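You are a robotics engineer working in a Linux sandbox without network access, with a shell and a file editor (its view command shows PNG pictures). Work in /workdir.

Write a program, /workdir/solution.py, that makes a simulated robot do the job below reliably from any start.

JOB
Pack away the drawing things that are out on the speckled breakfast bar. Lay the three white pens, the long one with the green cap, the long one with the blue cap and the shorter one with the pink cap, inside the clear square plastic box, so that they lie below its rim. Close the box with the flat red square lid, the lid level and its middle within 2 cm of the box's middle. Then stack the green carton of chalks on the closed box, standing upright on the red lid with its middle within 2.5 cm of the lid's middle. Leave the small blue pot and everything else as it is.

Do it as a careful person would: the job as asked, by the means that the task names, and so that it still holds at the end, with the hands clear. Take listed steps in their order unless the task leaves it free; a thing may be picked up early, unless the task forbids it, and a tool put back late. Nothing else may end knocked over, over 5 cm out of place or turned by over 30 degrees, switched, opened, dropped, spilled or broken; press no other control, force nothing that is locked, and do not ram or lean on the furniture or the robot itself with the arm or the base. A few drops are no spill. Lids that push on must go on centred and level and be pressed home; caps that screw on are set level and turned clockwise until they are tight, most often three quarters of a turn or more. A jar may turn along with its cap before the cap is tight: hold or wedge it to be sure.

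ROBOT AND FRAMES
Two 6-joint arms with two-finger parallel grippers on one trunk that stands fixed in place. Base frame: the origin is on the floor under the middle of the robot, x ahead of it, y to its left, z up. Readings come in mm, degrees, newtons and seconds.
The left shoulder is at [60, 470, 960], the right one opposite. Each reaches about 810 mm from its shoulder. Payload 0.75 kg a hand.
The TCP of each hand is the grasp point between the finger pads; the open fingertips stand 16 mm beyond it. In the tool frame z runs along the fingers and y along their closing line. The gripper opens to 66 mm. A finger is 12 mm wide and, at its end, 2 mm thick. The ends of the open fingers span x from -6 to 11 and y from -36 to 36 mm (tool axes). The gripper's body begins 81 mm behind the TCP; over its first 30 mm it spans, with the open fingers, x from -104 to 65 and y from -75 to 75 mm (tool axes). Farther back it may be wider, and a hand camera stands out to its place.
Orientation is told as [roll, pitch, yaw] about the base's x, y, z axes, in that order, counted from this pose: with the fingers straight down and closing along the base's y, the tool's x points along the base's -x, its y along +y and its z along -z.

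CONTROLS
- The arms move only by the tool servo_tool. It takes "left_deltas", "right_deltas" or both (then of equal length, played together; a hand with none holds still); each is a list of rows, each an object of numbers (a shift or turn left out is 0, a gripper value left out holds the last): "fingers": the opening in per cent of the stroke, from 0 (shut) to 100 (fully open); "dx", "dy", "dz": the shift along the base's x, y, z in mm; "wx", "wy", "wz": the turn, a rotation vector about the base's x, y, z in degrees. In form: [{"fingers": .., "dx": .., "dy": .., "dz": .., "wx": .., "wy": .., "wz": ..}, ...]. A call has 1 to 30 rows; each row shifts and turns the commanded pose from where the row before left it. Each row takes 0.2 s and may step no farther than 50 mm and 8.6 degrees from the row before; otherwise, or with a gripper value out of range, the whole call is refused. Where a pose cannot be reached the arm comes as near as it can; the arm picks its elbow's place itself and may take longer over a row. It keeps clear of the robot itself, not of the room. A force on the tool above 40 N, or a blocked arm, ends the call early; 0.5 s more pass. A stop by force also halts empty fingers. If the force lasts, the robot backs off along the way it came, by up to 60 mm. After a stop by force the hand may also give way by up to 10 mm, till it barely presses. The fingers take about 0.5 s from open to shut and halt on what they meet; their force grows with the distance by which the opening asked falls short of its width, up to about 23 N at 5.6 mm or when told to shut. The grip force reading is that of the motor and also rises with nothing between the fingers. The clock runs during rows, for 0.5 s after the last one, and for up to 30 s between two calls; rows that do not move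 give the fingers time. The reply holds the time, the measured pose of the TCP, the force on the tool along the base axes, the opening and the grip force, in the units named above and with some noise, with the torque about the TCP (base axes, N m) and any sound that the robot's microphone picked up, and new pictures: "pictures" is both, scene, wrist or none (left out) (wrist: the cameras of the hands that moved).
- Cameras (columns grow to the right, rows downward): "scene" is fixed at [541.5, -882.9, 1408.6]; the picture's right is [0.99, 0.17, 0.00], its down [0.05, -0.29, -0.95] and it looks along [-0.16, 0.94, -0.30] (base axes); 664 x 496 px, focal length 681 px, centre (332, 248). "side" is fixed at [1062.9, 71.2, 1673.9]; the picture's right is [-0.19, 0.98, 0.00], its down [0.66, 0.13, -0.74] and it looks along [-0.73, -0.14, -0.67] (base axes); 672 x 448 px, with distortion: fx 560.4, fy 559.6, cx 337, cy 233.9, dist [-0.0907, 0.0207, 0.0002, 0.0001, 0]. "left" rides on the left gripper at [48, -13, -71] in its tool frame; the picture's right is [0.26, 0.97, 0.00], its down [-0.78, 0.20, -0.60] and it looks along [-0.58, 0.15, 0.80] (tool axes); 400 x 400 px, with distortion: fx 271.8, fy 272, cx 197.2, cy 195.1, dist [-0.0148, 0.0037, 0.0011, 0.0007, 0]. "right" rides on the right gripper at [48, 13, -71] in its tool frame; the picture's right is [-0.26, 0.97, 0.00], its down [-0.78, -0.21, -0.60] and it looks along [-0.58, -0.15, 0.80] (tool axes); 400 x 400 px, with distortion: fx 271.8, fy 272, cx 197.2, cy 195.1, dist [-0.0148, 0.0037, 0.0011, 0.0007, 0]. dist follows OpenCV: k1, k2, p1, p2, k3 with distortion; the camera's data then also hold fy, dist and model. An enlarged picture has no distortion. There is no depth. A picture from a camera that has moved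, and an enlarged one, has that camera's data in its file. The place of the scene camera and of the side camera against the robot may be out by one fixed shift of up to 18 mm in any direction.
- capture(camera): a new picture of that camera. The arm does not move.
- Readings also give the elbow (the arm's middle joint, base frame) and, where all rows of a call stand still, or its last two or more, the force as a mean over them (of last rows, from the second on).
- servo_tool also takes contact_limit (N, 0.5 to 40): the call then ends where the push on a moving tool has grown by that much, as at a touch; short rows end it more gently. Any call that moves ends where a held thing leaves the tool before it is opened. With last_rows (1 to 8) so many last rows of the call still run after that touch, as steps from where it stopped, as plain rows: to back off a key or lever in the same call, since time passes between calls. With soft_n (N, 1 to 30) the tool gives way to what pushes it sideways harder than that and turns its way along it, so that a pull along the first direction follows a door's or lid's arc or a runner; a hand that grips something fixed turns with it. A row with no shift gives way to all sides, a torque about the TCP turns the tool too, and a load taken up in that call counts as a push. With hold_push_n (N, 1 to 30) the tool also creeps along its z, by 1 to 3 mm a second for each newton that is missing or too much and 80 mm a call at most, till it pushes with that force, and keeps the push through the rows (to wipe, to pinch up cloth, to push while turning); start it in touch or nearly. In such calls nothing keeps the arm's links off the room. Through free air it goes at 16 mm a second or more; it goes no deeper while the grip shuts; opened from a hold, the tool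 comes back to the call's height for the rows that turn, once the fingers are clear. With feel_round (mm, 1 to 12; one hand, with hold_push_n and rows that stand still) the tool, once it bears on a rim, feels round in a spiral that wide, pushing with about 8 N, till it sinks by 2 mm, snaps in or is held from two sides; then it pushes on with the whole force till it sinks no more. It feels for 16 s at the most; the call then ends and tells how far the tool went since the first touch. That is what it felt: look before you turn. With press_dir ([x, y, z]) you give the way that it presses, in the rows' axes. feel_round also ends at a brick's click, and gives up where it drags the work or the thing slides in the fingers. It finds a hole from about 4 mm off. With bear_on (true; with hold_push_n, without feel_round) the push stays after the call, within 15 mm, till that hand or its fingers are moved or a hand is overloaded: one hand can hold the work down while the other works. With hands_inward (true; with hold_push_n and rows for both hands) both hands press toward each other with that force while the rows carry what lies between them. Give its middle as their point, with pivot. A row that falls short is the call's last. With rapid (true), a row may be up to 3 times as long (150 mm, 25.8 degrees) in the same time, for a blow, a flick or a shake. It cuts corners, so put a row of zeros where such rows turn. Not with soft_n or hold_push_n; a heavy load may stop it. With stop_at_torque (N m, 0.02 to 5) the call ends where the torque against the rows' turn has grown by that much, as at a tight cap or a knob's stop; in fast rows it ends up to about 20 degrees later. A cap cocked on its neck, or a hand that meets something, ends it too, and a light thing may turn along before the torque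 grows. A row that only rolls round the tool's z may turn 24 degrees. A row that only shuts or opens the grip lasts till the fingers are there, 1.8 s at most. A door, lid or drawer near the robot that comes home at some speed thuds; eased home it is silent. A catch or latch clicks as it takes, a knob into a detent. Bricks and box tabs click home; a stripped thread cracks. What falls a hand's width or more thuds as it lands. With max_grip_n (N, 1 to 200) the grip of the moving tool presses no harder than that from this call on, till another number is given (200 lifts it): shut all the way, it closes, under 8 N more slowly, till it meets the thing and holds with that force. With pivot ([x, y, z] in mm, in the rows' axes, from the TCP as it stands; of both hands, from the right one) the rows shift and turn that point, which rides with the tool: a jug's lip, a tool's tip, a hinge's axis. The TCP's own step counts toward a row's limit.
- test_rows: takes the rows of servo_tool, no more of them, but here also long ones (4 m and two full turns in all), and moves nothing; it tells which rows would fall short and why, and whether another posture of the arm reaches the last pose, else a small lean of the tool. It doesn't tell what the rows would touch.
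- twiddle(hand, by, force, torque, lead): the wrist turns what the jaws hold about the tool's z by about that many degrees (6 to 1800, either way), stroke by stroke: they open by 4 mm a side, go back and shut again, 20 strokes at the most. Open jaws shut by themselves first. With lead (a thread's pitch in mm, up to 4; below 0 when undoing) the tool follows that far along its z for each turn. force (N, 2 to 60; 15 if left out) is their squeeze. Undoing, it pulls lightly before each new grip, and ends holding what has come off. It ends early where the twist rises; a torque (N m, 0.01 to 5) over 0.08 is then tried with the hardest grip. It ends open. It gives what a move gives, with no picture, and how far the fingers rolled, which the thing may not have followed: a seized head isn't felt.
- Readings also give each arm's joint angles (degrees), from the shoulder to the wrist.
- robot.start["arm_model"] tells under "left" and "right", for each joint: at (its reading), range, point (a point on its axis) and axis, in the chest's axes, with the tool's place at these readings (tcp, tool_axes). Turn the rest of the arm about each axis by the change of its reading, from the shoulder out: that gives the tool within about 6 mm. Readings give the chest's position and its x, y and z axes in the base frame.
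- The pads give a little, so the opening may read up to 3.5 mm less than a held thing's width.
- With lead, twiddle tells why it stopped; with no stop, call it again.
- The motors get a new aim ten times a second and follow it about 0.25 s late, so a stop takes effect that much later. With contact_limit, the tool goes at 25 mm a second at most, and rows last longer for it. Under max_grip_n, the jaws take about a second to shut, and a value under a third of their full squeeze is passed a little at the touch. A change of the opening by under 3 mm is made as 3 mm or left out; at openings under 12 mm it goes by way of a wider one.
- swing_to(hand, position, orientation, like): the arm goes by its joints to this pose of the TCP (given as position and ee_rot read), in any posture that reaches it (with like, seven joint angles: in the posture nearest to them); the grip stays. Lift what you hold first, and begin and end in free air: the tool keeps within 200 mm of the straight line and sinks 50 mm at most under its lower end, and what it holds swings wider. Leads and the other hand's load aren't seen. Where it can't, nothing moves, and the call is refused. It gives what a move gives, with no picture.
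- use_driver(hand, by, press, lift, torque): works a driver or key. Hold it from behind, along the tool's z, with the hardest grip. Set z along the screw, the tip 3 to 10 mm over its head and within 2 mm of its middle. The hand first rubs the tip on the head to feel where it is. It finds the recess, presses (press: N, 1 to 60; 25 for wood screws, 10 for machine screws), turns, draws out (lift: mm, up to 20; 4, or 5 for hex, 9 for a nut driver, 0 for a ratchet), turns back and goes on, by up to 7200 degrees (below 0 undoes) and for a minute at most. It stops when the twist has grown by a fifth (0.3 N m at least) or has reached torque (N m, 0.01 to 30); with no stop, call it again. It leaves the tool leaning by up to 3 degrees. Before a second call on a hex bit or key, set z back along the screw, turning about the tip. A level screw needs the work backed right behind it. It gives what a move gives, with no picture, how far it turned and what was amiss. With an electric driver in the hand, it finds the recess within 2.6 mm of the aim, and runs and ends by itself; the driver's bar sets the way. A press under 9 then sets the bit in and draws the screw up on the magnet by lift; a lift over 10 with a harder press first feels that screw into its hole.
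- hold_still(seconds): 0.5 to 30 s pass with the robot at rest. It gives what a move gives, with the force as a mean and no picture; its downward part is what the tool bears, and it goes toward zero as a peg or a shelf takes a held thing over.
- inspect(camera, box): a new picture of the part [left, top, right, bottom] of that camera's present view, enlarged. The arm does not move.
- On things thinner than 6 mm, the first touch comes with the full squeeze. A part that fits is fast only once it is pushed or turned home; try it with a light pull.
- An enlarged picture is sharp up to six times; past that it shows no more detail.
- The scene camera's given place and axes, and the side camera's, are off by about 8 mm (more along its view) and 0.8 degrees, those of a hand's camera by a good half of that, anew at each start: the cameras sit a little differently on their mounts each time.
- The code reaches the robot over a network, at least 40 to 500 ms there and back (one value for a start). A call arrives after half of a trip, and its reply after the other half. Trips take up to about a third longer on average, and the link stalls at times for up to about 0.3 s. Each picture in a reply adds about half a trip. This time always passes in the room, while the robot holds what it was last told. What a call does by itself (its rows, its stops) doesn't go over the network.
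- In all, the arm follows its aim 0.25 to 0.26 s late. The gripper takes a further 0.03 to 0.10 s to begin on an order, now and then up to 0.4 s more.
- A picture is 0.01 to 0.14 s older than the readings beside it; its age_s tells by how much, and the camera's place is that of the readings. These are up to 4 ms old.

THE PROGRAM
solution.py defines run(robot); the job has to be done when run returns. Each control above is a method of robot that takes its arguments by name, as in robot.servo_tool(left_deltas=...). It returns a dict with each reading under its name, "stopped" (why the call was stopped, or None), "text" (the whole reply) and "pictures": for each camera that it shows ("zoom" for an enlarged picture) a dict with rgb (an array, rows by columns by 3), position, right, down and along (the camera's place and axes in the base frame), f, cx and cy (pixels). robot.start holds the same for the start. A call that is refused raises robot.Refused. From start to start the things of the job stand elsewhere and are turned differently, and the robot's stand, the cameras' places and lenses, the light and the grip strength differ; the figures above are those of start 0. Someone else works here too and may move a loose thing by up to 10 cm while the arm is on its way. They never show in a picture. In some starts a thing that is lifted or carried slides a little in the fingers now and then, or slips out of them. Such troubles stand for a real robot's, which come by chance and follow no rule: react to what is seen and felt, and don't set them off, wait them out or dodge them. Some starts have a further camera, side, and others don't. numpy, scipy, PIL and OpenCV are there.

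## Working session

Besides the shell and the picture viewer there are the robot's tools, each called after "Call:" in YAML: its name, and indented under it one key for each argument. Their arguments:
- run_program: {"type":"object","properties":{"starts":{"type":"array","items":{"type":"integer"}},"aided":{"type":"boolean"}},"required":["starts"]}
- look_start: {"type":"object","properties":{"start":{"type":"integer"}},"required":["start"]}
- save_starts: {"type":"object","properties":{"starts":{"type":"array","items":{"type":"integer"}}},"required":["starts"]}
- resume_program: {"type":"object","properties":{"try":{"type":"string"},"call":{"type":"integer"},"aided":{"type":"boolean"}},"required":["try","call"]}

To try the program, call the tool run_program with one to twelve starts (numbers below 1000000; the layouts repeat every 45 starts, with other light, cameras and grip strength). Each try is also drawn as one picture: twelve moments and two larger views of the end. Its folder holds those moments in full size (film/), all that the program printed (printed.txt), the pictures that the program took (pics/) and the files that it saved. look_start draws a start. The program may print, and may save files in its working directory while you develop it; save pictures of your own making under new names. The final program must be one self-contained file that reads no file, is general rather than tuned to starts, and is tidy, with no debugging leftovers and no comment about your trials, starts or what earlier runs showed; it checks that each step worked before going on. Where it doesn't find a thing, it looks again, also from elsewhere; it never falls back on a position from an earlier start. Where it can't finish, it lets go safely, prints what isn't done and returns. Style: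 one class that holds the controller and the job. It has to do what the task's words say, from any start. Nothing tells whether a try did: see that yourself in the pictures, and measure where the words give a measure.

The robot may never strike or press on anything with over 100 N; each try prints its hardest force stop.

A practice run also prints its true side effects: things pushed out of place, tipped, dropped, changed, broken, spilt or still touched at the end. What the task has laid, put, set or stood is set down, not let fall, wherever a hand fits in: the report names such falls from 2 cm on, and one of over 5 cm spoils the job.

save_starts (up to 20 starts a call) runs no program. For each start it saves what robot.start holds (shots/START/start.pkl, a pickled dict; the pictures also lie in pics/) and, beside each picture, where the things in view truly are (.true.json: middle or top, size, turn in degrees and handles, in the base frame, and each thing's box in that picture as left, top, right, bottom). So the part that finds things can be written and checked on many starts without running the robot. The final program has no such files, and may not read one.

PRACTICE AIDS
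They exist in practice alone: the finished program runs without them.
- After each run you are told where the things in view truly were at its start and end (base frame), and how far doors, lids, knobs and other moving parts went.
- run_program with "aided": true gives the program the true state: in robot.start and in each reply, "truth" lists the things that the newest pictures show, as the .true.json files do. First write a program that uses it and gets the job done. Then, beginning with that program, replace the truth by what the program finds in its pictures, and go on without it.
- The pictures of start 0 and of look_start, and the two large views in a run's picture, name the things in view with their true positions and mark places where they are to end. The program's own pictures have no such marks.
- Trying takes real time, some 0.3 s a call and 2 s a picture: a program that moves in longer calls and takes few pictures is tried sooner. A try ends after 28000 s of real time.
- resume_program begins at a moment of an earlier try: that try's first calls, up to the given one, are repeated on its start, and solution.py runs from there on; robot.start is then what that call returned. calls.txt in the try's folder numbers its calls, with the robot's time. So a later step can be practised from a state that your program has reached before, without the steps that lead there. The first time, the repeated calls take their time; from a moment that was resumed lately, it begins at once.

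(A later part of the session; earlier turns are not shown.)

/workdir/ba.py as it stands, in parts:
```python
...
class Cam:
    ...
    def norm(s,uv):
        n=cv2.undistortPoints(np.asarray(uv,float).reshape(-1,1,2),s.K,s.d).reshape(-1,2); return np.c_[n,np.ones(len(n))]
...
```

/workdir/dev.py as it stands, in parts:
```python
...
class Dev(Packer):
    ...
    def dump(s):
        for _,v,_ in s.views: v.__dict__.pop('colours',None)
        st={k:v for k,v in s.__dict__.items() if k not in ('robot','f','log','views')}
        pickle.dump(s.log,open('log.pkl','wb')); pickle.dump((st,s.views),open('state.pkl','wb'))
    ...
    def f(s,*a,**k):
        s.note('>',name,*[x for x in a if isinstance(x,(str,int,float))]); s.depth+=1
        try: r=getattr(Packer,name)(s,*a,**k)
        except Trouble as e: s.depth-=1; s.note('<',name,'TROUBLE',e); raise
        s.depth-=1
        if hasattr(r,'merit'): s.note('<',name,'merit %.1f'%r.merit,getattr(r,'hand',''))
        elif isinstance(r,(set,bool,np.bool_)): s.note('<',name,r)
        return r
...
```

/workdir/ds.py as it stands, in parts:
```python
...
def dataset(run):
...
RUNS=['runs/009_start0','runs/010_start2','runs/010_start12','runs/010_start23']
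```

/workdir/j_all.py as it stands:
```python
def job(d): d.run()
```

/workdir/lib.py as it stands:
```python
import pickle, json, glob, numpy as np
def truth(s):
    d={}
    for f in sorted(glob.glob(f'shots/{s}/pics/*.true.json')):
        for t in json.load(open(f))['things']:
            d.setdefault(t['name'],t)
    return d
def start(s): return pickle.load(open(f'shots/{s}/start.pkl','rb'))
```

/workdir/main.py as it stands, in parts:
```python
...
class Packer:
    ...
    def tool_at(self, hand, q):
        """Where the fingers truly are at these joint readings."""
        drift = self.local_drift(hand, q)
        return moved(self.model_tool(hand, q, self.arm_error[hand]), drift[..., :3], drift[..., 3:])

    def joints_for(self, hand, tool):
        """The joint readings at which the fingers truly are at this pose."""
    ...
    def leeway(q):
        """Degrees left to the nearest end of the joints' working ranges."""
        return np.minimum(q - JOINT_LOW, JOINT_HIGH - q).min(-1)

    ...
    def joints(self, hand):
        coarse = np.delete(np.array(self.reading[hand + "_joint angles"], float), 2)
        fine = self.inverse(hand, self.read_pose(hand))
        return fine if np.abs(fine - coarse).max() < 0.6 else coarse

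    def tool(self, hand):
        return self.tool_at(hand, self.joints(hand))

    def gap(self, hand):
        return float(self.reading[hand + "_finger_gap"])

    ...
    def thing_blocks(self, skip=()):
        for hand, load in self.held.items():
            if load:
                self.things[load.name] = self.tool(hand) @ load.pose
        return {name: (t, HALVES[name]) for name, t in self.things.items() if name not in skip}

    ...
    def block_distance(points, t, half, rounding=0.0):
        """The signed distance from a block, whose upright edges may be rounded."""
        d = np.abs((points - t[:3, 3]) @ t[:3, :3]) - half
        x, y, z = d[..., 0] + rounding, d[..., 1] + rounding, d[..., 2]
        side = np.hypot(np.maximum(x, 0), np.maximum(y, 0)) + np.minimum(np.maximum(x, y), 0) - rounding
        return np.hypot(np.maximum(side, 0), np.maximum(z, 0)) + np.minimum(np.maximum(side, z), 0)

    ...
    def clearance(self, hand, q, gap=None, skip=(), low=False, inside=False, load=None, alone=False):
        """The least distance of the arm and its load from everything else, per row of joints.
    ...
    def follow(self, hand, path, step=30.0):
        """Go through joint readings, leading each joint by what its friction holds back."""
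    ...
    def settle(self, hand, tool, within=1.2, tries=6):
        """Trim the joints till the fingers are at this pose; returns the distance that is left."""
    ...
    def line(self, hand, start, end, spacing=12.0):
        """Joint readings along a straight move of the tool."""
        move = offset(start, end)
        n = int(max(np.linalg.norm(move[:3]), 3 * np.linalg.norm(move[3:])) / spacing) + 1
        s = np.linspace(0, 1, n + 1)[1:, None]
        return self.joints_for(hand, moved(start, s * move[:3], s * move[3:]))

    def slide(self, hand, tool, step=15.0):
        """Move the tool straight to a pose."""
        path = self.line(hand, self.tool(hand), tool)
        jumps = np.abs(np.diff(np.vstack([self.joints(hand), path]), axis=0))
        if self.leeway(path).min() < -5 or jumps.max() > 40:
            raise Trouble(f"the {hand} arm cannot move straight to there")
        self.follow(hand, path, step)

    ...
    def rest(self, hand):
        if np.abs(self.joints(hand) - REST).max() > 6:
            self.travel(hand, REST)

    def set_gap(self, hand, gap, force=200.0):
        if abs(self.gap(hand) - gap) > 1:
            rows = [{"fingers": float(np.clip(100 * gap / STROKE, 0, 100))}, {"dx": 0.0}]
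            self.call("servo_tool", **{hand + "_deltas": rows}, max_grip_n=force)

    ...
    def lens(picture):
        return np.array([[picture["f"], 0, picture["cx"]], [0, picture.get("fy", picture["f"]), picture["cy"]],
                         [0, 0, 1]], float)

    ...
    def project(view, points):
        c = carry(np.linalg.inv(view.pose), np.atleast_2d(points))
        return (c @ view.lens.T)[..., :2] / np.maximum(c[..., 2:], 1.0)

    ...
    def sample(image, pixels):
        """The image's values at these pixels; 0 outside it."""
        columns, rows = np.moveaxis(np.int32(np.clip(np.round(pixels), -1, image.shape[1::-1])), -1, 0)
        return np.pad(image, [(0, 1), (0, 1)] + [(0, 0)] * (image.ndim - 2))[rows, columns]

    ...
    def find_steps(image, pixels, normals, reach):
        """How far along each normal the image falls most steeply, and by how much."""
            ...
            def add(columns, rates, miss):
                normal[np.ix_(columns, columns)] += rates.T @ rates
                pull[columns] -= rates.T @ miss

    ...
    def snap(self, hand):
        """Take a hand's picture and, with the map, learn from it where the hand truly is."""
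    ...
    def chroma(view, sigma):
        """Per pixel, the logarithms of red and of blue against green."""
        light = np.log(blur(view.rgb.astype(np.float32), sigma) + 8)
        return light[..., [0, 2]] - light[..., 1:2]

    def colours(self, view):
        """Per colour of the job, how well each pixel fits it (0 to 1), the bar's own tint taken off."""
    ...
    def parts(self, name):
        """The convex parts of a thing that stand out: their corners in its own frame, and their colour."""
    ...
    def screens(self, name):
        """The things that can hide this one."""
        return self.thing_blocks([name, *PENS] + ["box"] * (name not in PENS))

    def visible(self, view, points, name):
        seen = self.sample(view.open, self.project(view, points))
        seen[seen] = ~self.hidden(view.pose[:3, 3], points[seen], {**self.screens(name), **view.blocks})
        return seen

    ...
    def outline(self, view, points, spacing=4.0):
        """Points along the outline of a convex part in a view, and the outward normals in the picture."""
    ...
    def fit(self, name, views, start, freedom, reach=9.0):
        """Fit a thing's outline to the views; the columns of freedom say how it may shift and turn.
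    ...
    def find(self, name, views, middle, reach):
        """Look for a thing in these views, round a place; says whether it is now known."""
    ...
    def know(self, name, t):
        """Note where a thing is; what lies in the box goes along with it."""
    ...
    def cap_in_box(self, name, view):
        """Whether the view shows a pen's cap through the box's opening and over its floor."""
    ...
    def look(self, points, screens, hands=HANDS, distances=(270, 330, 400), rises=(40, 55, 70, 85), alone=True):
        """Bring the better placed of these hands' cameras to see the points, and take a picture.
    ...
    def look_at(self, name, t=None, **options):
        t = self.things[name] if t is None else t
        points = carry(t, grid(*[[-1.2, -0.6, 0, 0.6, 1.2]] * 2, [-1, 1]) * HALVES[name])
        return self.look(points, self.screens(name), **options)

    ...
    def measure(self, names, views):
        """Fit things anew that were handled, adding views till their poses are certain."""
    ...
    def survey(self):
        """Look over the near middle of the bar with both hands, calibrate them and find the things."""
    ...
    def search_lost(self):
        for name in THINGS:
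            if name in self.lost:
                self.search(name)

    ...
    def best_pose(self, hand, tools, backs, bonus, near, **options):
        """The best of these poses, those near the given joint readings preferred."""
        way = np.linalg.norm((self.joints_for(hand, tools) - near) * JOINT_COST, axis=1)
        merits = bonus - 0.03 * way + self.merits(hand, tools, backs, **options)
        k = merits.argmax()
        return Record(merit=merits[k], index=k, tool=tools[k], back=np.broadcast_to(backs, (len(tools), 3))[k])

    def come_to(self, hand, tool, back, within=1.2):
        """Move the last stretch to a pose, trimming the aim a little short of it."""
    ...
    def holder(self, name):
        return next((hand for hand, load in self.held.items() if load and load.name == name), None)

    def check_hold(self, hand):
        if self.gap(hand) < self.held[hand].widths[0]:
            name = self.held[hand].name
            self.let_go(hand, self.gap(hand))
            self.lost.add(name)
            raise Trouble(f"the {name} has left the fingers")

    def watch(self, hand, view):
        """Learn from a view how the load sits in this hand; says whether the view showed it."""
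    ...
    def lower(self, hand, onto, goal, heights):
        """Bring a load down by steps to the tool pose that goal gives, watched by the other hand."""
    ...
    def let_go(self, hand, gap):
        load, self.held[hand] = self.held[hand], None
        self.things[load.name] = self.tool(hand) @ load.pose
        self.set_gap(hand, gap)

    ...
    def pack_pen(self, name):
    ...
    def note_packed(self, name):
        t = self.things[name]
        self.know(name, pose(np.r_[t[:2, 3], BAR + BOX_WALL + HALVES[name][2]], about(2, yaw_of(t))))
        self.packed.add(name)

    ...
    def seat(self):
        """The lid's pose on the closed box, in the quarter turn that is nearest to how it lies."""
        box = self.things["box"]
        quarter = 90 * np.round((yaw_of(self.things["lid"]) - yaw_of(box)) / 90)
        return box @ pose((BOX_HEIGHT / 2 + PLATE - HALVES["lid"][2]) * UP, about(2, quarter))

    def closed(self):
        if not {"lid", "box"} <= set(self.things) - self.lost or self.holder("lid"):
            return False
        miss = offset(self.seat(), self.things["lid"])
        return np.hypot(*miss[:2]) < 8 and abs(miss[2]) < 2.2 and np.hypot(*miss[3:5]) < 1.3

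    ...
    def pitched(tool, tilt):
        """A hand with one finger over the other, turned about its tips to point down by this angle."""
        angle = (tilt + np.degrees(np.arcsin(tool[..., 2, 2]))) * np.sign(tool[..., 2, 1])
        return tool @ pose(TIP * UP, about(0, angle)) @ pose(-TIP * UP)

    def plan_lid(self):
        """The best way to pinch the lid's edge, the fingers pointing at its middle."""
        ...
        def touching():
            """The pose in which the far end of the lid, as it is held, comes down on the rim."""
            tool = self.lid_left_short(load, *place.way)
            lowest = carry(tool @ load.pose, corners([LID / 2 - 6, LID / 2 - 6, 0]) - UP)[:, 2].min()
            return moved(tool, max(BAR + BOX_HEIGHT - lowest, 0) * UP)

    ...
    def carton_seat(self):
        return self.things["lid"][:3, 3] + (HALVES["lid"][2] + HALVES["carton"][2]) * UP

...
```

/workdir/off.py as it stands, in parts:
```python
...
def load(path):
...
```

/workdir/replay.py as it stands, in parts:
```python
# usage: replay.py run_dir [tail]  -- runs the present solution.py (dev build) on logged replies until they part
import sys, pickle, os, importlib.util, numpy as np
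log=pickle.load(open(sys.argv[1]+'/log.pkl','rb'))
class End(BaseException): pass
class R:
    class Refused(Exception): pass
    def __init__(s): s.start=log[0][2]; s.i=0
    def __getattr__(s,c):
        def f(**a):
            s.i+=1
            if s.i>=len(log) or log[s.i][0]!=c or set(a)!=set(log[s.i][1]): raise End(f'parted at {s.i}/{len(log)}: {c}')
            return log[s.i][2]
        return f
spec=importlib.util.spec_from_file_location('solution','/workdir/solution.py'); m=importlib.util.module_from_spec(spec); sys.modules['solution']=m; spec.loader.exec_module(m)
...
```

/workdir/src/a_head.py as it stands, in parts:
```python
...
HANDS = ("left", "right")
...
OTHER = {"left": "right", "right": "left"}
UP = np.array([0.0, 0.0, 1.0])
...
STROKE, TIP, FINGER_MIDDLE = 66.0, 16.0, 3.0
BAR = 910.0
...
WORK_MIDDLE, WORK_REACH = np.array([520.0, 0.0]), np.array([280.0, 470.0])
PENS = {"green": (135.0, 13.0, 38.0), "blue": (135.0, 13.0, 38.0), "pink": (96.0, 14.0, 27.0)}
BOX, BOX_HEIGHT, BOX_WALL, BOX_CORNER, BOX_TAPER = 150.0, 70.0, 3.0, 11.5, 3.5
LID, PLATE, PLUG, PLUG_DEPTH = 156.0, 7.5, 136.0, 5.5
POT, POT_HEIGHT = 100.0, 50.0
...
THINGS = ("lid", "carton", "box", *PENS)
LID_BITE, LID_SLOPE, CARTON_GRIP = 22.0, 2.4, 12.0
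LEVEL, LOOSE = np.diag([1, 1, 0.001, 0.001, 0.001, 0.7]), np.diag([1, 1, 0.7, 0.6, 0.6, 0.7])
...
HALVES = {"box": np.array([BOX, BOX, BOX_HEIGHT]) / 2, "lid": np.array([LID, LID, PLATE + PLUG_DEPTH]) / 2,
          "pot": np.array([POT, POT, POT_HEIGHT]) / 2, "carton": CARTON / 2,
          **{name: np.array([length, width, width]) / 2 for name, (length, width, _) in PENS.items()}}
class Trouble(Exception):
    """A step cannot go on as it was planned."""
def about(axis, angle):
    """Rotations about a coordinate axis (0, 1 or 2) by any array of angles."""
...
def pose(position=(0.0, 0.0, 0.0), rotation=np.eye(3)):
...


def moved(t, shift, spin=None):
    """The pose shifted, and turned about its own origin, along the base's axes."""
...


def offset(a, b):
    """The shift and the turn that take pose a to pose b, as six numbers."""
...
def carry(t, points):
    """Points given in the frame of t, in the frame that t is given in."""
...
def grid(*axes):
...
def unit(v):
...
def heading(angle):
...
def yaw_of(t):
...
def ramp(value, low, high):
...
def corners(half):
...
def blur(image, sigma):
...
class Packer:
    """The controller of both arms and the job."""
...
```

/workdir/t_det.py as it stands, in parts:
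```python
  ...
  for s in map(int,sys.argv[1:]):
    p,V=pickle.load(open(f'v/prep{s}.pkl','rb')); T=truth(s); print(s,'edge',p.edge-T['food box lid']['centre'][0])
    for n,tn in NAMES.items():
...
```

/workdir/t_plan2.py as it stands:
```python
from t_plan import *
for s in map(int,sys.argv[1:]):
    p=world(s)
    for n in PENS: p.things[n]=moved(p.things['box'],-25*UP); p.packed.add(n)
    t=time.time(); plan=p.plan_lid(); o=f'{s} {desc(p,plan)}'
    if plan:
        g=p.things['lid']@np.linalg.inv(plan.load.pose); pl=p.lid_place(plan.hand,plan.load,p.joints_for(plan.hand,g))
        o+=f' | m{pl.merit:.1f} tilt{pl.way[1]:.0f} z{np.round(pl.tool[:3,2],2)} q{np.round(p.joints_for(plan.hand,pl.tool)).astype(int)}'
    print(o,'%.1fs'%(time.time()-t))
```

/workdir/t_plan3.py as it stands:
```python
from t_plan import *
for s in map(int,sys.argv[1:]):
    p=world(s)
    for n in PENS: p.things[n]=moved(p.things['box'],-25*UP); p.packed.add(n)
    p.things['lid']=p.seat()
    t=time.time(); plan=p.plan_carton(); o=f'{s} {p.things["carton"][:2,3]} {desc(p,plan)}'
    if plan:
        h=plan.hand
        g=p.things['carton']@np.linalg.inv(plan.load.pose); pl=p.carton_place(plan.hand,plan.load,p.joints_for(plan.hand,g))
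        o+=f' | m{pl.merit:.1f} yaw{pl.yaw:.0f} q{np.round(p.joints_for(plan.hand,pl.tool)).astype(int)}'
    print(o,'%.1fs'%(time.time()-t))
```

View /workdir/v/sv.png

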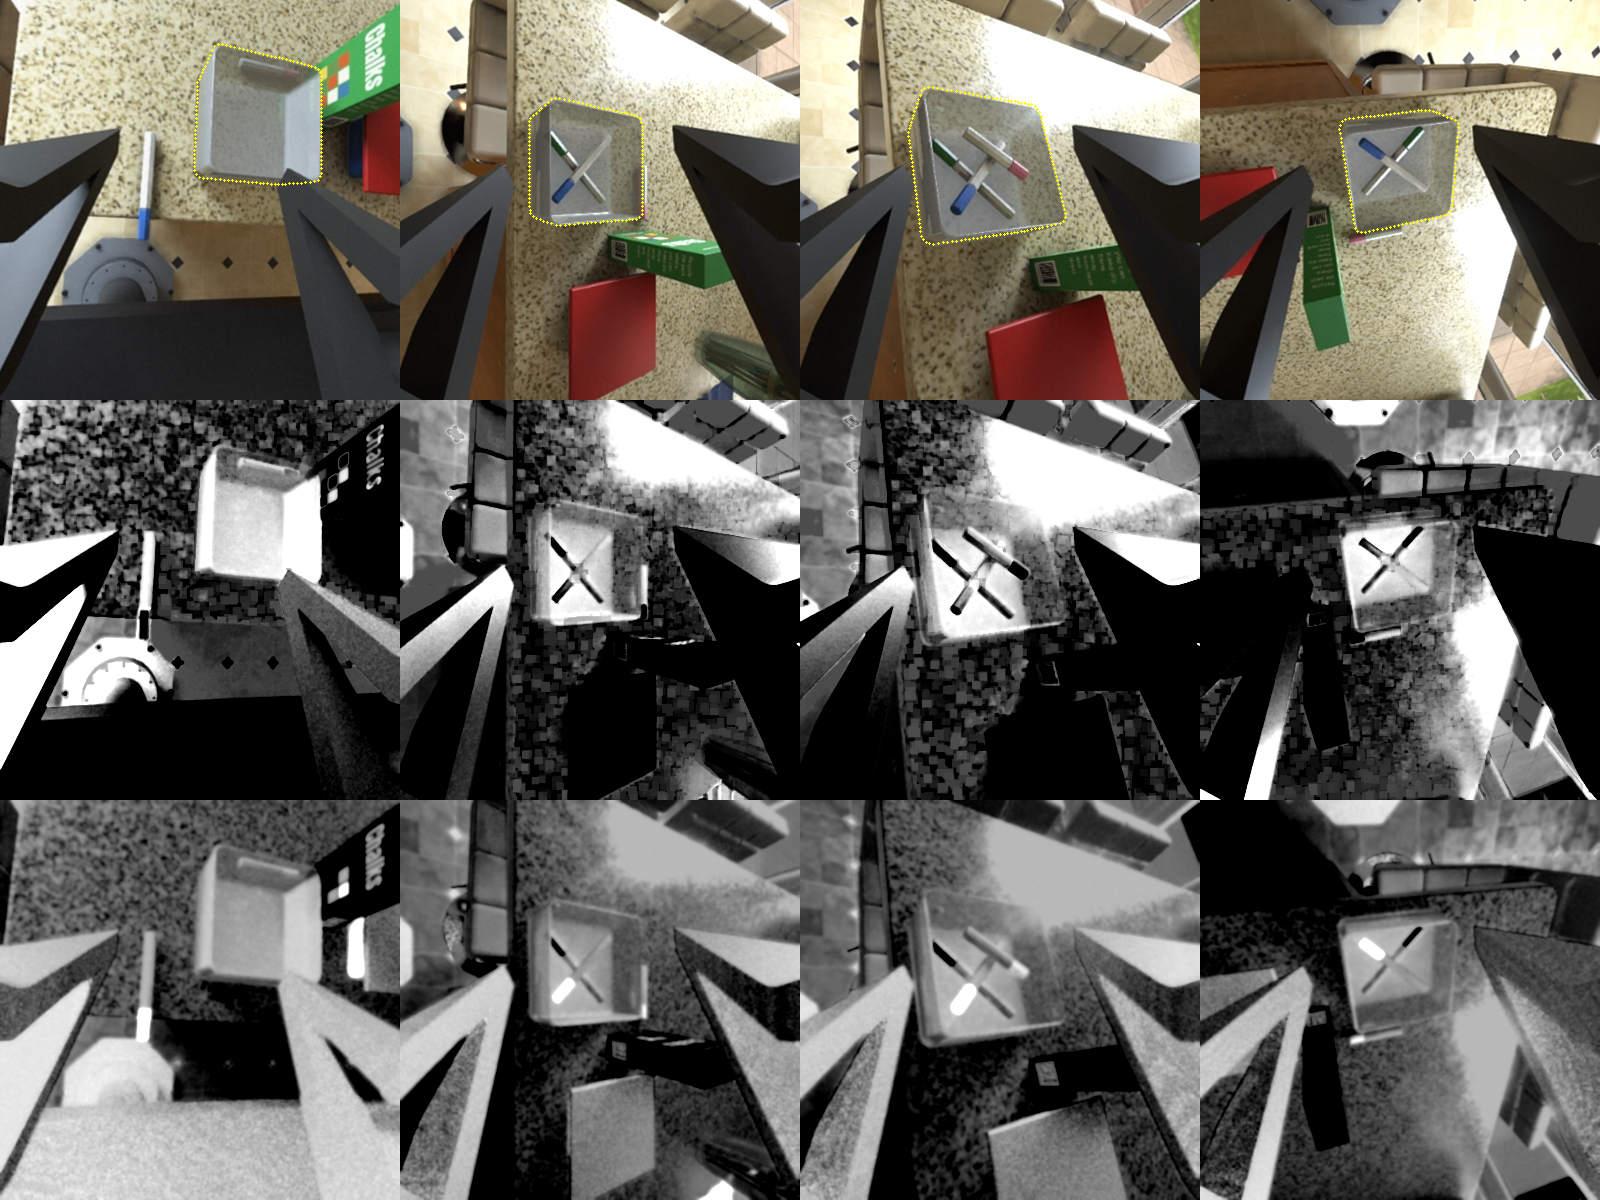

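```bash
cd /workdir; cat > t_box.py <<'E'
from ds import *
from lib import truth
sets=[]
for run in RUNS:
    p,D=dataset(run); sets.append((run[-5:],p,[(v,th) for k,v,th,ok in D if 'box' in ok and v.placed]))
for s in (0,2,4,6,9):
    p,views=pickle.load(open(f'v/prep{s}.pkl','rb')); q=Packer(p.robot); q.__dict__.update(p.__dict__); p=q; p.things={}; p.packed=set(); p.lost=set(); p.held=dict.fromkeys(HANDS)
    views=[v for v in views if v.placed]
    for v in views: v.__dict__.pop('colours',None)
    for n in ('lid','carton','box'): p.find(n,views,WORK_MIDDLE,WORK_REACH)
    sets.append((f's{s}',p,[(v,dict(p.things)) for v in views]))
pickle.dump(sets,open('v/boxsets.pkl','wb'))
E
python3 t_box.py; cat > t_box2.py <<'E'
from ds import *
sets=pickle.load(open('v/boxsets.pkl','rb')); rng=np.random.default_rng(0)
def variant(p,v,k,mm,wb,wp,op):
    a,b=np.moveaxis(p.chroma(v,0.7)-np.float32(p.tint[v.hand]),-1,0)
    grey=blur(v.rgb.astype(np.float32).mean(-1),0.6)
    n=int(np.clip(272*mm/(1.15*(v.pose[2,3]-BAR)),5,15))|1; K=cv2.getStructuringElement(cv2.MORPH_ELLIPSE,(n,n))
    base=cv2.morphologyEx(grey,cv2.MORPH_CLOSE,K)
    spots=(base-grey)/(base+10)
    plain=1-ramp(cv2.morphologyEx(spots,cv2.MORPH_CLOSE,K),0.05,0.3)
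    if op: base=cv2.morphologyEx(base,cv2.MORPH_OPEN,np.ones((op,op),np.uint8))
    neutral=(1-ramp(np.abs(a+0.3*b),0.08,0.25))*ramp(grey,50,80)
    return np.float32(neutral*(wb*ramp(b,-0.02,0.17)+wp*plain)+k*(1-ramp(np.log(base+1),np.log(110),np.log(255))))
def evaluate(f):
    out=[]
    for name,p,vs in sets:
        E=[]
        for v,th in vs:
            p.things=th; v.__dict__.pop('colours',None); p.colours(v)
            if f: v.colours['white']=f(p,v)
            r=np.random.default_rng(1); t0=moved(th['box'],[*r.normal(0,2,2),0],[0,0,r.normal(0,1)])
            ft=p.fit('box',[v],t0,3*LEVEL)
            if ft.count>=60 and unit(v.pose[:3,3]-t0[:3,3])[2]>0.4:
                fd=p.fit('box',[v],moved(t0,40*heading(r.uniform(0,360))),3*LEVEL)
                E.append((ft.met,np.linalg.norm(offset(th['box'],ft.pose)[:2]),fd.met))
        out.append(np.array(E))
    A=np.vstack(out)
    print(' met p2/10/50',np.percentile(A[:,0],[2,10,50]),'err p50/90/98',np.percentile(A[:,1],[50,90,98]),'false met p50/90/98',np.percentile(A[:,2],[50,90,98]),'| per set met',np.array([np.median(e[:,0]) for e in out]))
if __name__=='__main__':
  print('old'); evaluate(None)
  for a in [(0,9,.7,.3,0),(0.6,9,.7,.3,0),(1.0,9,.7,.3,0),(0.6,9,.5,.5,0),(0.6,9,.5,.5,3),(0.6,7,.6,.4,0),(1.0,9,.4,.3,0)]:
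    print(a,end=''); evaluate(lambda p,v: variant(p,v,*a))
E
time python3 t_box2.py
```

```text
old
 met p2/10/50 [0.39 0.52 0.79] err p50/90/98 [0.77 3.76 7.44] false met p50/90/98 [0.29 0.42 0.48] | per set met [0.78 0.82 0.65 0.84 0.87 0.83 0.92 0.87 0.83]
(0, 9, 0.7, 0.3, 0) met p2/10/50 [0.22 0.51 0.79] err p50/90/98 [0.78 2.96 7.05] false met p50/90/98 [0.27 0.42 0.48] | per set met [0.79 0.81 0.64 0.82 0.85 0.83 0.91 0.88 0.82]
(0.6, 9, 0.7, 0.3, 0) met p2/10/50 [0.48 0.63 0.83] err p50/90/98 [0.82 2.25 3.31] false met p50/90/98 [0.29 0.41 0.49] | per set met [0.78 0.82 0.75 0.81 0.85 0.82 0.91 0.89 0.9 ]
(1.0, 9, 0.7, 0.3, 0) met p2/10/50 [0.54 0.66 0.83] err p50/90/98 [0.98 2.44 3.61] false met p50/90/98 [0.29 0.41 0.48] | per set met [0.79 0.82 0.77 0.8  0.86 0.84 0.91 0.87 0.88]
(0.6, 9, 0.5, 0.5, 0) met p2/10/50 [0.47 0.59 0.77] err p50/90/98 [0.89 2.32 3.87] false met p50/90/98 [0.26 0.4  0.47] | per set met [0.72 0.76 0.72 0.77 0.82 0.78 0.85 0.83 0.86]
(0.6, 9, 0.5, 0.5, 3) met p2/10/50 [0.43 0.57 0.77] err p50/90/98 [0.87 2.34 4.46] false met p50/90/98 [0.26 0.39 0.47] | per set met [0.72 0.76 0.72 0.77 0.83 0.8  0.85 0.78 0.86]
(0.6, 7, 0.6, 0.4, 0) met p2/10/50 [0.47 0.62 0.8 ] err p50/90/98 [0.86 2.29 3.42] false met p50/90/98 [0.27 0.4  0.46] | per set met [0.75 0.79 0.75 0.77 0.85 0.84 0.91 0.84 0.88]
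(1.0, 9, 0.4, 0.3, 0) met p2/10/50 [0.37 0.48 0.65] err p50/90/98 [1.3  2.8  3.84] false met p50/90/98 [0.21 0.33 0.4 ] | per set met [0.59 0.72 0.64 0.69 0.63 0.72 0.62 0.59 0.8 ]
real	1m5.898s
user	1m3.225s
sys	0m2.864s
```

```bash
cd /workdir; cat > ed.py <<'E'
class F:
    def __init__(s,n): s.p='/workdir/src/'+n+'.py'; s.s=open(s.p).read()
    def sub(s,a,b):
        assert s.s.count(a)==1,(s.s.count(a),a); s.s=s.s.replace(a,b); return s
    def between(s,a,b,new):
        i=s.s.index(a); j=s.s.index(b,i+1) if b else len(s.s); s.s=s.s[:i]+new+s.s[j:]; return s
    def save(s): open(s.p,'w').write(s.s)
E
python3 - <<'E'
from ed import F
f=F('a_head')
f.sub("        self.box_home = None\n","        self.way_out = dict.fromkeys(HANDS)\n        self.box_pushed = np.zeros(3)\n        self.pushes = 0\n")
f.save()
f=F('b_kin')
f.between("    def settle(","    def line(",'''    def settle(self, hand, tool, within, tries):
        """Trim the joints till the fingers are at this pose or get no nearer; returns the distance left."""
        before = np.inf
        for attempt in range(tries + 1):
            miss = offset(self.tool(hand), tool)
            left = max(np.linalg.norm(miss[:3]), 1.3 * np.linalg.norm(miss[3:]))
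            if left < within * (1 + 0.15 * attempt) or attempt == tries or left > max(0.8 * before, 3):
                return left
            before = left
            self.follow(hand, self.joints_for(hand, tool), step=10)

''')
f.sub('''        loaded = self.held[hand] is not None
''','''        self.withdraw(hand)
        loaded = self.held[hand] is not None
''')
f.sub('''    def travel(self''','''    def withdraw(self, hand):
        """Take a hand that is among things back out the way it was meant to leave."""
        tool, self.way_out[hand] = self.way_out[hand], None
        if tool is not None:
            self.slide(hand, tool, 12)

    def travel(self''')
f.save()

f=F('d_find')
f.sub('''            spots = cv2.morphologyEx(grey, cv2.MORPH_BLACKHAT, np.ones((7, 7), np.uint8)) / (blur(grey, 3) + 10)
            plain = 1 - ramp(cv2.morphologyEx(spots, cv2.MORPH_CLOSE, np.ones((7, 7), np.uint8)), 0.05, 0.2)
            neutral = (1 - ramp(np.abs(a + 0.3 * b), 0.08, 0.25)) * ramp(grey, 50, 80)
''','''            size = int(np.clip(2100 / max(view.pose[2, 3] - BAR, 1), 7, 15)) | 1
            speckle = cv2.getStructuringElement(cv2.MORPH_ELLIPSE, (size, size))
            ground = cv2.morphologyEx(grey, cv2.MORPH_CLOSE, speckle)
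            plain = 1 - ramp(cv2.morphologyEx((ground - grey) / (ground + 10), cv2.MORPH_CLOSE, speckle), 0.05, 0.22)
            neutral = (1 - ramp(np.abs(a + 0.3 * b), 0.08, 0.25)) * ramp(grey, 50, 80)
            white = neutral * (0.7 * ramp(b, -0.02, 0.17) + 0.3 * plain)
''')
f.sub('''                "white": neutral * (0.7 * ramp(b, -0.02, 0.17) + 0.3 * plain)}''','''                "white": white,
                "clear": white + 0.8 * (1 - ramp(np.log(ground + 1), 4.7, 5.55))}''')
f.sub('''                    shift, fall = self.find_steps(self.colours(view)[colour], pixels, normals, round(2 * reach) / 2)
''','''                    image = self.colours(view)["clear" if name == "box" else colour]
                    shift, fall = self.find_steps(image, pixels, normals, round(2 * reach) / 2)
''')
f.between("    def find(self","    def know(",'''    def bare_share(self, name, view):
        """The share of a thing's outline inside which the view shows neither its colour nor glare."""
        bare, colours = [np.zeros(5)], self.colours(view)
        for part, colour in self.parts(name):
            points, normals = self.outline(view, carry(self.things[name], part))
            inward = -normals * view.lens[0, 0] / np.linalg.norm(points - view.pose[:3, 3], axis=1, keepdims=True)
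            depths = np.array([3, 6.5] if name in PENS else [4, 7, 10])[:, None, None]
            inside = self.sample(np.maximum(colours[colour], colours["white"]), self.project(view, points) + depths * inward)
            bare.append(inside.max(0)[self.visible(view, points, name)] < 0.3)
        return np.concatenate(bare).mean()

    def find(self, name, views, middle, reach):
        """Look for a thing in these views, round a place; says whether it is now known."""
        rests = {"lid": [POT_HEIGHT, BOX_HEIGHT - PLUG_DEPTH / 2, 0.0],
                 "carton": [0.0, BOX_HEIGHT + PLATE] if self.closed() else [0.0]}
        guesses = [guess for rest in rests.get(name, [0.0])
                   for guess in self.guesses(name, views, np.r_[middle[:2], BAR + rest + HALVES[name][2]], reach)]
        if name in self.things and name not in PENS:
            guesses.append(self.things[name] if name == "lid" else pose(self.things[name][:3, 3], about(2, yaw_of(self.things[name]))))
        fits = [self.fit(name, views, guess, 10 * (LOOSE if name == "lid" else LEVEL)) for guess in guesses]
        fits = [f for f in fits if f.good and f.doubt < 2.5 and len(f.fillings) == len(self.parts(name))]
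        if fits:
            self.know(name, max(fits, key=lambda f: f.met * f.filling).pose)
        return bool(fits)

''')
f.between("    def review(self","    def cap_in_box(",'''    def review(self, view, target=None):
        """Check the known places against a view; says whether it shows the target in its place.

        The place of a pen or the lid is trimmed from a steep view. Raises Trouble if a thing has gone.
        """
        confirmed, gone = False, set()
        for name in set(THINGS) - self.packed - self.lost - ({"box"} if self.closed() else set()):
            t = self.things[name]
            dip = unit(view.pose[:3, 3] - t[:3, 3])[2]
            if self.holder(name) or dip < 0.25:
                continue
            found, bare = self.fit(name, [view], t, 3 * LEVEL), self.bare_share(name, view) > 0.22
            shift, trims = np.abs(offset(t, found.pose)).max(), name not in ("box", "carton") and dip > 0.5
            if not found.good:
                if found.count >= 45 and (bare or (found.met < 0.2 and name != "box")):
                    gone.add(name)
            elif shift > (5 if name == target and found.doubt < 1.2 and not trims else 10):
                gone.add(name)
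            elif name == target and found.doubt < 2 and not bare:
                confirmed = True
                if trims:
                    self.know(name, found.pose)
        self.lost |= gone
        if gone:
            raise Trouble(f"not seen where expected: {', '.join(sorted(gone))}")
        return confirmed

''')
f.between("    def look_at(self","    def survey(",'''    def look_at(self, name, **options):
        points = carry(self.things[name], grid(*[[-1.2, -0.6, 0, 0.6, 1.2]] * 2, [-1, 1]) * HALVES[name])
        if name == "box" and np.linalg.norm(self.things["lid"][:2, 3] - self.things["box"][:2, 3]) < 90:
            options = {"rises": (18, 26, 34), **options}
        return self.look(points, self.screens(name), **options)

    def verify(self, name, hand):
        """See a thing in its place while this hand stays near it; returns the hand that saw it."""
        if self.review(self.snap(hand), name):
            return hand
        for _ in range(2):
            if self.review(self.look_at(name, hands=[OTHER[hand]], alone=False, distances=(270, 350, 430, 520)), name):
                return OTHER[hand]
        self.lost.add(name)
        raise Trouble(f"the {name} is not to be seen in its place")

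    def unseen_spots(self, name, views, middle, reach):
        """A patch of the least seen places where a thing could be, near the middle."""
        spots = grid(*(np.arange(m - r, m + r + 1, 27) for m, r in zip(middle, reach)), [BAR + HALVES[name][2]])
        spots = spots[spots[:, 0] > self.edge]
        for t, half in self.screens(name).values():
            spots = spots[self.block_distance(spots, t, half) > 0]
        times = sum((self.visible(view, spots, name) for view in views), np.zeros(len(spots)))
        spots = spots[times <= np.percentile(times, 10)]
        away = np.linalg.norm(spots[:, :2] - self.things.get(name, pose([*middle, 0]))[:2, 3], axis=1)
        return spots[np.linalg.norm(spots - spots[away.argmin()], axis=1) < 170]

    def search(self, name, views=()):
        """Look for a thing from one new place after another till two looks agree, first where it was last."""
        self.lost.add(name)
        views, known = list(views), name in self.things
        if name in PENS and known and np.linalg.norm(self.things[name][:2, 3] - self.things["box"][:2, 3]) < BOX:
            if any(self.cap_in_box(name, self.look_at("box", rises=(70, 85))) for _ in range(2)):
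                return self.note_packed(name)
        for attempt in range(0 if known else 4, 10):
            middle, reach = (self.things[name][:2, 3], (135, 135)) if attempt < 4 else (WORK_MIDDLE, WORK_REACH)
            if attempt >= 2:
                views.append(self.look(self.unseen_spots(name, views, middle, reach), self.screens(name)))
            elif attempt or not views:
                views.append(self.look_at(name))
            if self.find(name, views, middle, reach):
                self.lost.add(name)
                views.append(self.look_at(name))
                if self.find(name, views, self.things[name][:2, 3], 20):
                    return
        raise Trouble(f"the {name} was not found")

''')
f.sub('''        self.search_lost()
        self.things["pot"]''','''        self.search_lost(THINGS)
        self.things["pot"]''')
f.sub('''        self.box_home = self.things["box"][:3, 3]
''','')
f.sub('''    def search_lost(self):
        for name in THINGS:
''','''    def search_lost(self, names):
        for name in names:
''')
f.sub('''        if name == "box" and np.linalg.norm(self.things["lid"][:2, 3] - self.things["box"][:2, 3]) < 90:
''','''        if name == "box" and "lid" in self.things and self.apart("lid", "box") < 90:
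''')
f.sub('''np.linalg.norm(self.things[name][:2, 3] - self.things["box"][:2, 3]) < BOX:''','''self.apart(name, "box") < BOX:''')
f.sub('''    def review(self''','''    def apart(self, a, b):
        return np.linalg.norm(self.things[a][:2, 3] - self.things[b][:2, 3])

    def review(self''')
f.save()

f=F('e_job')
f.sub('''        return np.where(room > 1, room + 0.3 * np.minimum(leeway, 12) - 0.01 * np.abs(q[0, :, 3]), -np.inf)''',
'''        ease = 0.3 * np.minimum(leeway, 12) + 0.08 * np.minimum(q[0, :, 2] - 50, 0) - 0.01 * np.abs(q[0, :, 3])
        return np.where(room > 1, room + ease, -np.inf)''')
f.sub('''            if len(tried) >= 40 or (best and (merit < best.merit or len(tried) >= 12)):
                break
            if any(other == hand and np.abs(offset(grips[j], grips[k])).max() < 9 for other, j in tried):
                continue
            tried.append((hand, k))
''','''            if best and merit < best.merit:
                break
            if len(tried[hand]) >= (10 if best else 30) or any(np.abs(offset(t, grips[k])).max() < 9 for t in tried[hand]):
                continue
            tried[hand].append(grips[k])
''').sub("best, tried = None, []","best, tried = None, {hand: [] for hand in HANDS}")
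f.between("    def come_to(","    def holder(",'''    def carried_straight(self, hand, near, tools):
        """For each pose, whether the tool gets there in a straight line from these joint readings."""
        start = self.tool_at(hand, near)
        move = offset(start, tools) * np.linspace(0, 1, 12)[:, None, None]
        q = self.joints_for(hand, moved(start, move[..., :3], move[..., 3:]))
        return (self.leeway(q).min(0) > -2) & (np.abs(np.diff(q, axis=0)).max((0, 2)) < 40)

    def step_to(self, hand, tool, within, step=8.0):
        """Move the tool a short way straight to a pose, and trim it there."""
        self.slide(hand, tool, step)
        if self.settle(hand, tool, within, 3) > within + 5:
            raise Trouble(f"the {hand} hand did not get to its place")

    def take(self, plan, widths, force=200.0):
        """Go to a thing, close in on it step by step while seeing that it stays, and shut the fingers."""
        hand, name = plan.hand, plan.load.name
        to_grip = np.linalg.inv(plan.load.pose)
        self.rest(OTHER[hand])
        self.withdraw(hand)
        hover = self.joints_for(hand, moved(self.things[name] @ to_grip, plan.back))
        ends = [hover, self.joints(hand)]
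        self.set_gap(hand, next((gap for gap in (STROKE, 45) if self.clearance(hand, ends, gap).min() > 12), plan.gap))
        self.travel(hand, hover)
        eye = self.verify(name, hand)
        self.set_gap(hand, plan.gap)
        self.way_out[hand] = self.tool(hand)
        for share, within in ((0.65, 4.0), (0.3, 1.6), (0.0, 1.6)):
            self.step_to(hand, moved(self.things[name] @ to_grip, share * plan.back), within)
            if share or eye != hand:
                self.review(self.snap(eye), name)
        self.set_gap(hand, 0, force)
        if not widths[0] < self.gap(hand) < widths[1]:
            self.lost.add(name)
            self.set_gap(hand, max(plan.gap, self.gap(hand) + 8))
            raise Trouble(f"the fingers did not get hold of the {name}")
        self.held[hand] = Record(name=name, pose=plan.load.pose, widths=widths)
        return hand

''')
f.between("    def lower(","    def let_go(",'''    def lower(self, hand, onto, goal, heights):
        """Carry a load to the tool pose that goal gives and down by steps, watched by the other hand."""
        name = self.held[hand].name
        self.rest(OTHER[hand])
        self.travel(hand, self.joints_for(hand, moved(goal(), 32 * UP)))
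        for attempt in range(4):
            points = np.vstack([carry(t, corners(half)) for t, half in
                                (self.thing_blocks()[thing] for thing in (name, onto))])
            view = self.look(points, self.thing_blocks([name, onto, "box", *PENS]), rises=(30, 40, 55))
            self.way_out[hand] = moved(self.tool(hand), 40 * UP)
            if self.watch(hand, view) and self.review(view, onto):
                break
        else:
            self.lost.add(onto)
            raise Trouble(f"the {name} and the {onto} are not both to be seen")
        for height in heights:
            self.step_to(hand, moved(goal(), height * UP), 1.2 if height == heights[-1] else 3.0)
            view = self.snap(OTHER[hand])
            if not self.watch(hand, view):
                raise Trouble(f"the {name} is no longer seen in the fingers")
            self.review(view)

''')
f.sub('''        self.things[load.name] = self.tool(hand) @ load.pose
        self.set_gap(hand, gap)
''','''        self.things[load.name] = self.tool(hand) @ load.pose
        self.lost.add(load.name)
        self.set_gap(hand, gap)
''').sub('''            self.let_go(hand, self.gap(hand))
            self.lost.add(name)
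''','''            self.let_go(hand, self.gap(hand))
''')
f.between("        self.set_gap(hand, max(gap, 40))","    # ------------------------------------------------------------------ the pens",'''        self.withdraw(hand)
        self.set_gap(hand, 56)
        self.travel(hand, self.joints_for(hand, moved(start, 50 * UP)))
        self.review(self.snap(hand), name)
        self.set_gap(hand, gap)
        self.way_out[hand] = self.tool(hand)
        self.step_to(hand, moved(start, (depth + 6) * UP), 2.0, 12)
        self.review(self.snap(hand), name)
        self.step_to(hand, start, 1.5)
        self.lost.add(name)
        for share in (0.5, 0.85, 1.0):
            self.way_out[hand] = moved(start, share * run - 25 * direction + 55 * UP)
            self.slide(hand, moved(start, share * run), 5)
        self.settle(hand, moved(start, run), 1.5, 2)
        self.slide(hand, moved(start, run - 8 * direction + 6 * UP), 8)
        self.withdraw(hand)

''')
f.sub("np.linalg.norm(goal[:3, 3] - self.box_home) < 44","np.linalg.norm(self.box_pushed + distance * direction) < 44")
f.sub('''            self.know("box", moved(box, distance * direction))
            self.measure(["box"], [])
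''','''            self.box_pushed += distance * direction
            self.know("box", moved(box, distance * direction))
            self.search("box")
''')
f.sub("TIP + (radius - 0.3 + lowest)","TIP + (radius - 0.8 + lowest)")
f.sub('''            hand = self.take(plan, (7, 18))
            self.slide(hand, moved(self.tool(hand), plan.back))
''','''            self.withdraw(self.take(plan, (7, 18)))
''')
f.between('        in_box = np.linalg.inv(self.things["box"]) @ place.tool','        self.set_gap(hand, STROKE)\n        if self.cap_in_box','''        self.rest(OTHER[hand])
        self.travel(hand, self.joints_for(hand, moved(place.tool, place.back)))
        self.check_hold(hand)
        eye = self.verify("box", hand)
        self.way_out[hand] = self.tool(hand)
        self.step_to(hand, moved(place.tool, 72 * UP), 3.0, 12)
        self.review(self.snap(eye))
        self.step_to(hand, moved(place.tool, 20 * UP), 3.5, 12)
        self.slide(hand, place.tool, 7)
        self.check_hold(hand)
        self.let_go(hand, 22)
        self.withdraw(hand)
''')
f.save()

f=F('f_lid')
f.between("    def closed(","    @staticmethod",'''    def closed(self):
        """Whether the lid lies level at the height that it has only with its plug in the box."""
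        if not {"lid", "box"} <= set(self.things) or self.holder("lid"):
            return False
        miss = offset(self.seat(), self.things["lid"])
        return np.hypot(*miss[:2]) < 16 and abs(miss[2]) < 1.9 and np.hypot(*miss[3:5]) < 1.2

''')
f.sub('''        place = self.best_pose(hand, tools, backs, bonus, near, **options)
''','''        place = self.best_pose(hand, tools, backs, bonus - 9 * ~self.carried_straight(hand, near, tools), near, **options)
''')
f.sub('''        if not self.holder("lid"):
            plan = self.plan_lid()
''','''        if not self.holder("lid"):
            if self.apart("lid", "box") > BOX:
                self.search("box")
            plan = self.plan_lid()
''')
f.sub('''            self.slide(hand, moved(self.pitched(self.tool(hand), 1.0), 40 * UP), 8)
''','''            self.way_out[hand] = None
            self.slide(hand, moved(self.pitched(self.tool(hand), 1.0), 30 * UP), 8)
            self.watch(hand, self.snap(OTHER[hand]))
''')
f.sub('''        self.travel(hand, self.joints_for(hand, moved(touching(), 32 * UP)))
''','')
f.between('''        self.let_go(hand, 30)''','''    def close_box''','''        self.way_out[hand] = moved(lying, -40 * unit(lying[:3, 2] * [1, 1, 0]))
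        self.let_go(hand, 30)
        self.things["lid"] = self.pitched(lying, LID_SLOPE - 1) @ load.pose
        self.slide(hand, lying, 5)
        self.settle(hand, lying, 2.0, 1)
        self.withdraw(hand)
        self.search("lid", [self.snap(OTHER[hand])])

''')
f.sub('''        self.measure(["lid", "box"], [])
''','''        self.search("lid")
        if not self.closed():
            self.search("box")
''')
f.save()

f=F('g_carton')
f.sub('''        place = self.best_pose(hand, tools, backs, bonus, near, **options)
''','''        place = self.best_pose(hand, tools, backs, bonus - 9 * ~self.carried_straight(hand, near, tools), near, **options)
''')
f.sub('''        lean, skew, flip, depth = grid(np.arange(-90, 91, 7.5), [-12, -6, 0, 6, 12], [0, 180], [24, 40]).T
''','''        lean, skew, flip, depth, aside = grid(np.arange(-90, 91, 7.5), [-12, -6, 0, 6, 12], [0, 180], [24, 45], [0, 12, 24]).T
''').sub('''        pads = (HALVES["carton"][2] - depth)[:, None] * UP
''','''        pads = np.c_[aside * np.sign(lean), np.zeros(len(lean)), HALVES["carton"][2] - depth]
''').sub("- 0.05 * depth\n","- 0.05 * depth - 0.25 * aside\n")
f.sub('''            self.slide(hand, moved(self.tool(hand), 15 * UP), 8)
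''','''            self.way_out[hand] = None
            self.slide(hand, moved(self.tool(hand), 15 * UP), 8)
''').sub('''        self.travel(hand, self.joints_for(hand, moved(place.tool, 30 * UP)))
''','')
f.between('''        self.let_go(hand, STROKE)''','''    # ------------------------------------------------------------------ the job''','''        self.way_out[hand] = moved(self.tool(hand), place.back)
        self.let_go(hand, STROKE)
        self.withdraw(hand)
        self.things["carton"] = pose(self.carton_seat(), about(2, place.yaw))
        self.search("carton", [self.snap(OTHER[hand])])

''')
f.between('''        if self.box_home is None:''','''        elif not self.closed():''','''        for hand in HANDS:
            self.withdraw(hand)
        if "pot" not in self.things:
            self.survey()
        pens = sorted((name for name in PENS if name not in self.packed), key=lambda name: not self.holder(name))
        self.search_lost(["lid", "carton", "box", *pens[:1]])
        if pens:
            if pens[0] not in self.packed:
                self.pack_pen(pens[0])
''')
f.save()
E
sed -i 's/self.pushes = 0\n//' src/a_head.py; sed -i '/self.pushes = 0/d' src/a_head.py; sed -i 's/ p.box_home=p.things\[.box.\]\[:3,3\];//' t_plan.py
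./build.sh j_all.py; python3 replay.py runs/010_start12 8; python3 t_plan2.py 9 23 28 29; python3 t_plan3.py 2 20 21 25; python3 t_plan.py 0 1 4 7 11 14 24
```

```text
[34 t73 w1]   snap left #14 False  q [  70   14   60  -30   78 -116]
[36 t76 w1]   snap left #15 False  q [  67   -5   94  -47   59 -119]
[36 t76 w10]   know lid [ 459.  -341.1  964.9] yaw 0.7 tilt 0.5 
[36 t76 w13]   know box [ 456.2 -104.3  945. ] yaw 1.4 tilt 0.0 
[36 t76 w16]   know green [ 370.4 -221.9  916.5] yaw 1.1 tilt 0.0 
[36 t76 w19]   know blue [366.   27.9 916.5] yaw 0.9 tilt 0.0 
[36 t76 w22]   know pink [ 556.1 -137.1  917. ] yaw 90.5 tilt 0.0 
[36 t76 w23]   > search carton
parted at 38/240: capture
9 r m13.6 g32 z[ 0.98 -0.17 -0.05] c6 q[ 72   8 146 -96  84  64] | m16.4 tilt2 z[ 0.72  0.69 -0.03] q[  68    3  147 -152   61   76] 0.1s
23 l m13.6 g32 z[ 0.98 -0.17 -0.05] c6 q[ 82  48  69 -96  73  28] | m15.6 tilt2 z[ 0.94 -0.34 -0.03] q[  92    3  147 -104   80   62] 0.2s
28 l m13.6 g32 z[ 0.98 -0.17 -0.05] c6 q[ 82  48  69 -96  73  27] | m15.6 tilt2 z[ 0.96 -0.29 -0.03] q[  87    4  147 -107   79   62] 0.2s
29 r m13.6 g32 z[ 0.98 -0.17 -0.05] c6 q[ 72   8 146 -96  84  64] | m8.6 tilt13 z[ 0.82 -0.53 -0.22] q[ 85  52  49 -70 114  19] 0.1s
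2 [ 690. -179.] r m12.2 g62 z[ 1.  0. -0.] c19 q[  34   38   70 -114   38  120] | m15.9 yaw350 q[ 81  26  74 -90  91 101] 0.3s
20 [686.  69.] l m12.4 g62 z[ 1.  0. -0.] c19 q[ 44  56  36 -92  44  93] | m15.7 yaw30 q[ 65  19  86 -89  95 105] 0.2s
21 [ 692. -111.] r m11.7 g62 z[ 1.  0. -0.] c19 q[  40   48   52 -101   41  104] | m16.1 yaw340 q[ 76  31  67 -89  96  98] 0.2s
25 [650.  33.] l m12.2 g62 z[ 1.  0. -0.] c40 q[ 49  56  35 -91  49  92] | m16.2 yaw20 q[ 78  36  58 -89  98  94] 0.2s
1 pink l m-5.8 g27 z[-0.29 -0.71 -0.65] c2 q[ 21  43  63  51  81 109] | place m1.6 yaw 45 [-18.  -1.  -6.] pitch 18 0.8s
4 pink r m1.8 g27 z[ 0.3   0.26 -0.92] c3 q[ 42  33  70   0  54 129] | place m6.4 yaw 135 [17. 17. -6.] pitch -18 0.5s
7 pink l m-1.4 g27 z[-0.   -0.61 -0.79] c1 q[ 18  37  69  39  67 -85] | place m4.0 yaw -135 [ 1. 18. -6.] pitch 18 0.7s
11 pink l m0.2 g21 z[-0.22 -0.71 -0.67] c7 q[ 20  52  44  48  84 -68] | place m4.6 yaw -135 [-17.  17.  -6.] pitch 18 2.0s
14 pink r m1.9 g21 z[ 0.1   0.26 -0.96] c2 q[ 36  35  65   9  67 -58] | place m6.3 yaw 135 [17. 17. -6.] pitch -18 0.5s
24 pink l m-2.4 g21 z[-0.32 -0.61 -0.72] c3 q[ 25  48  50  44  86 118] | place m4.3 yaw 135 [-17. -17.  -6.] pitch 18 1.0s
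```

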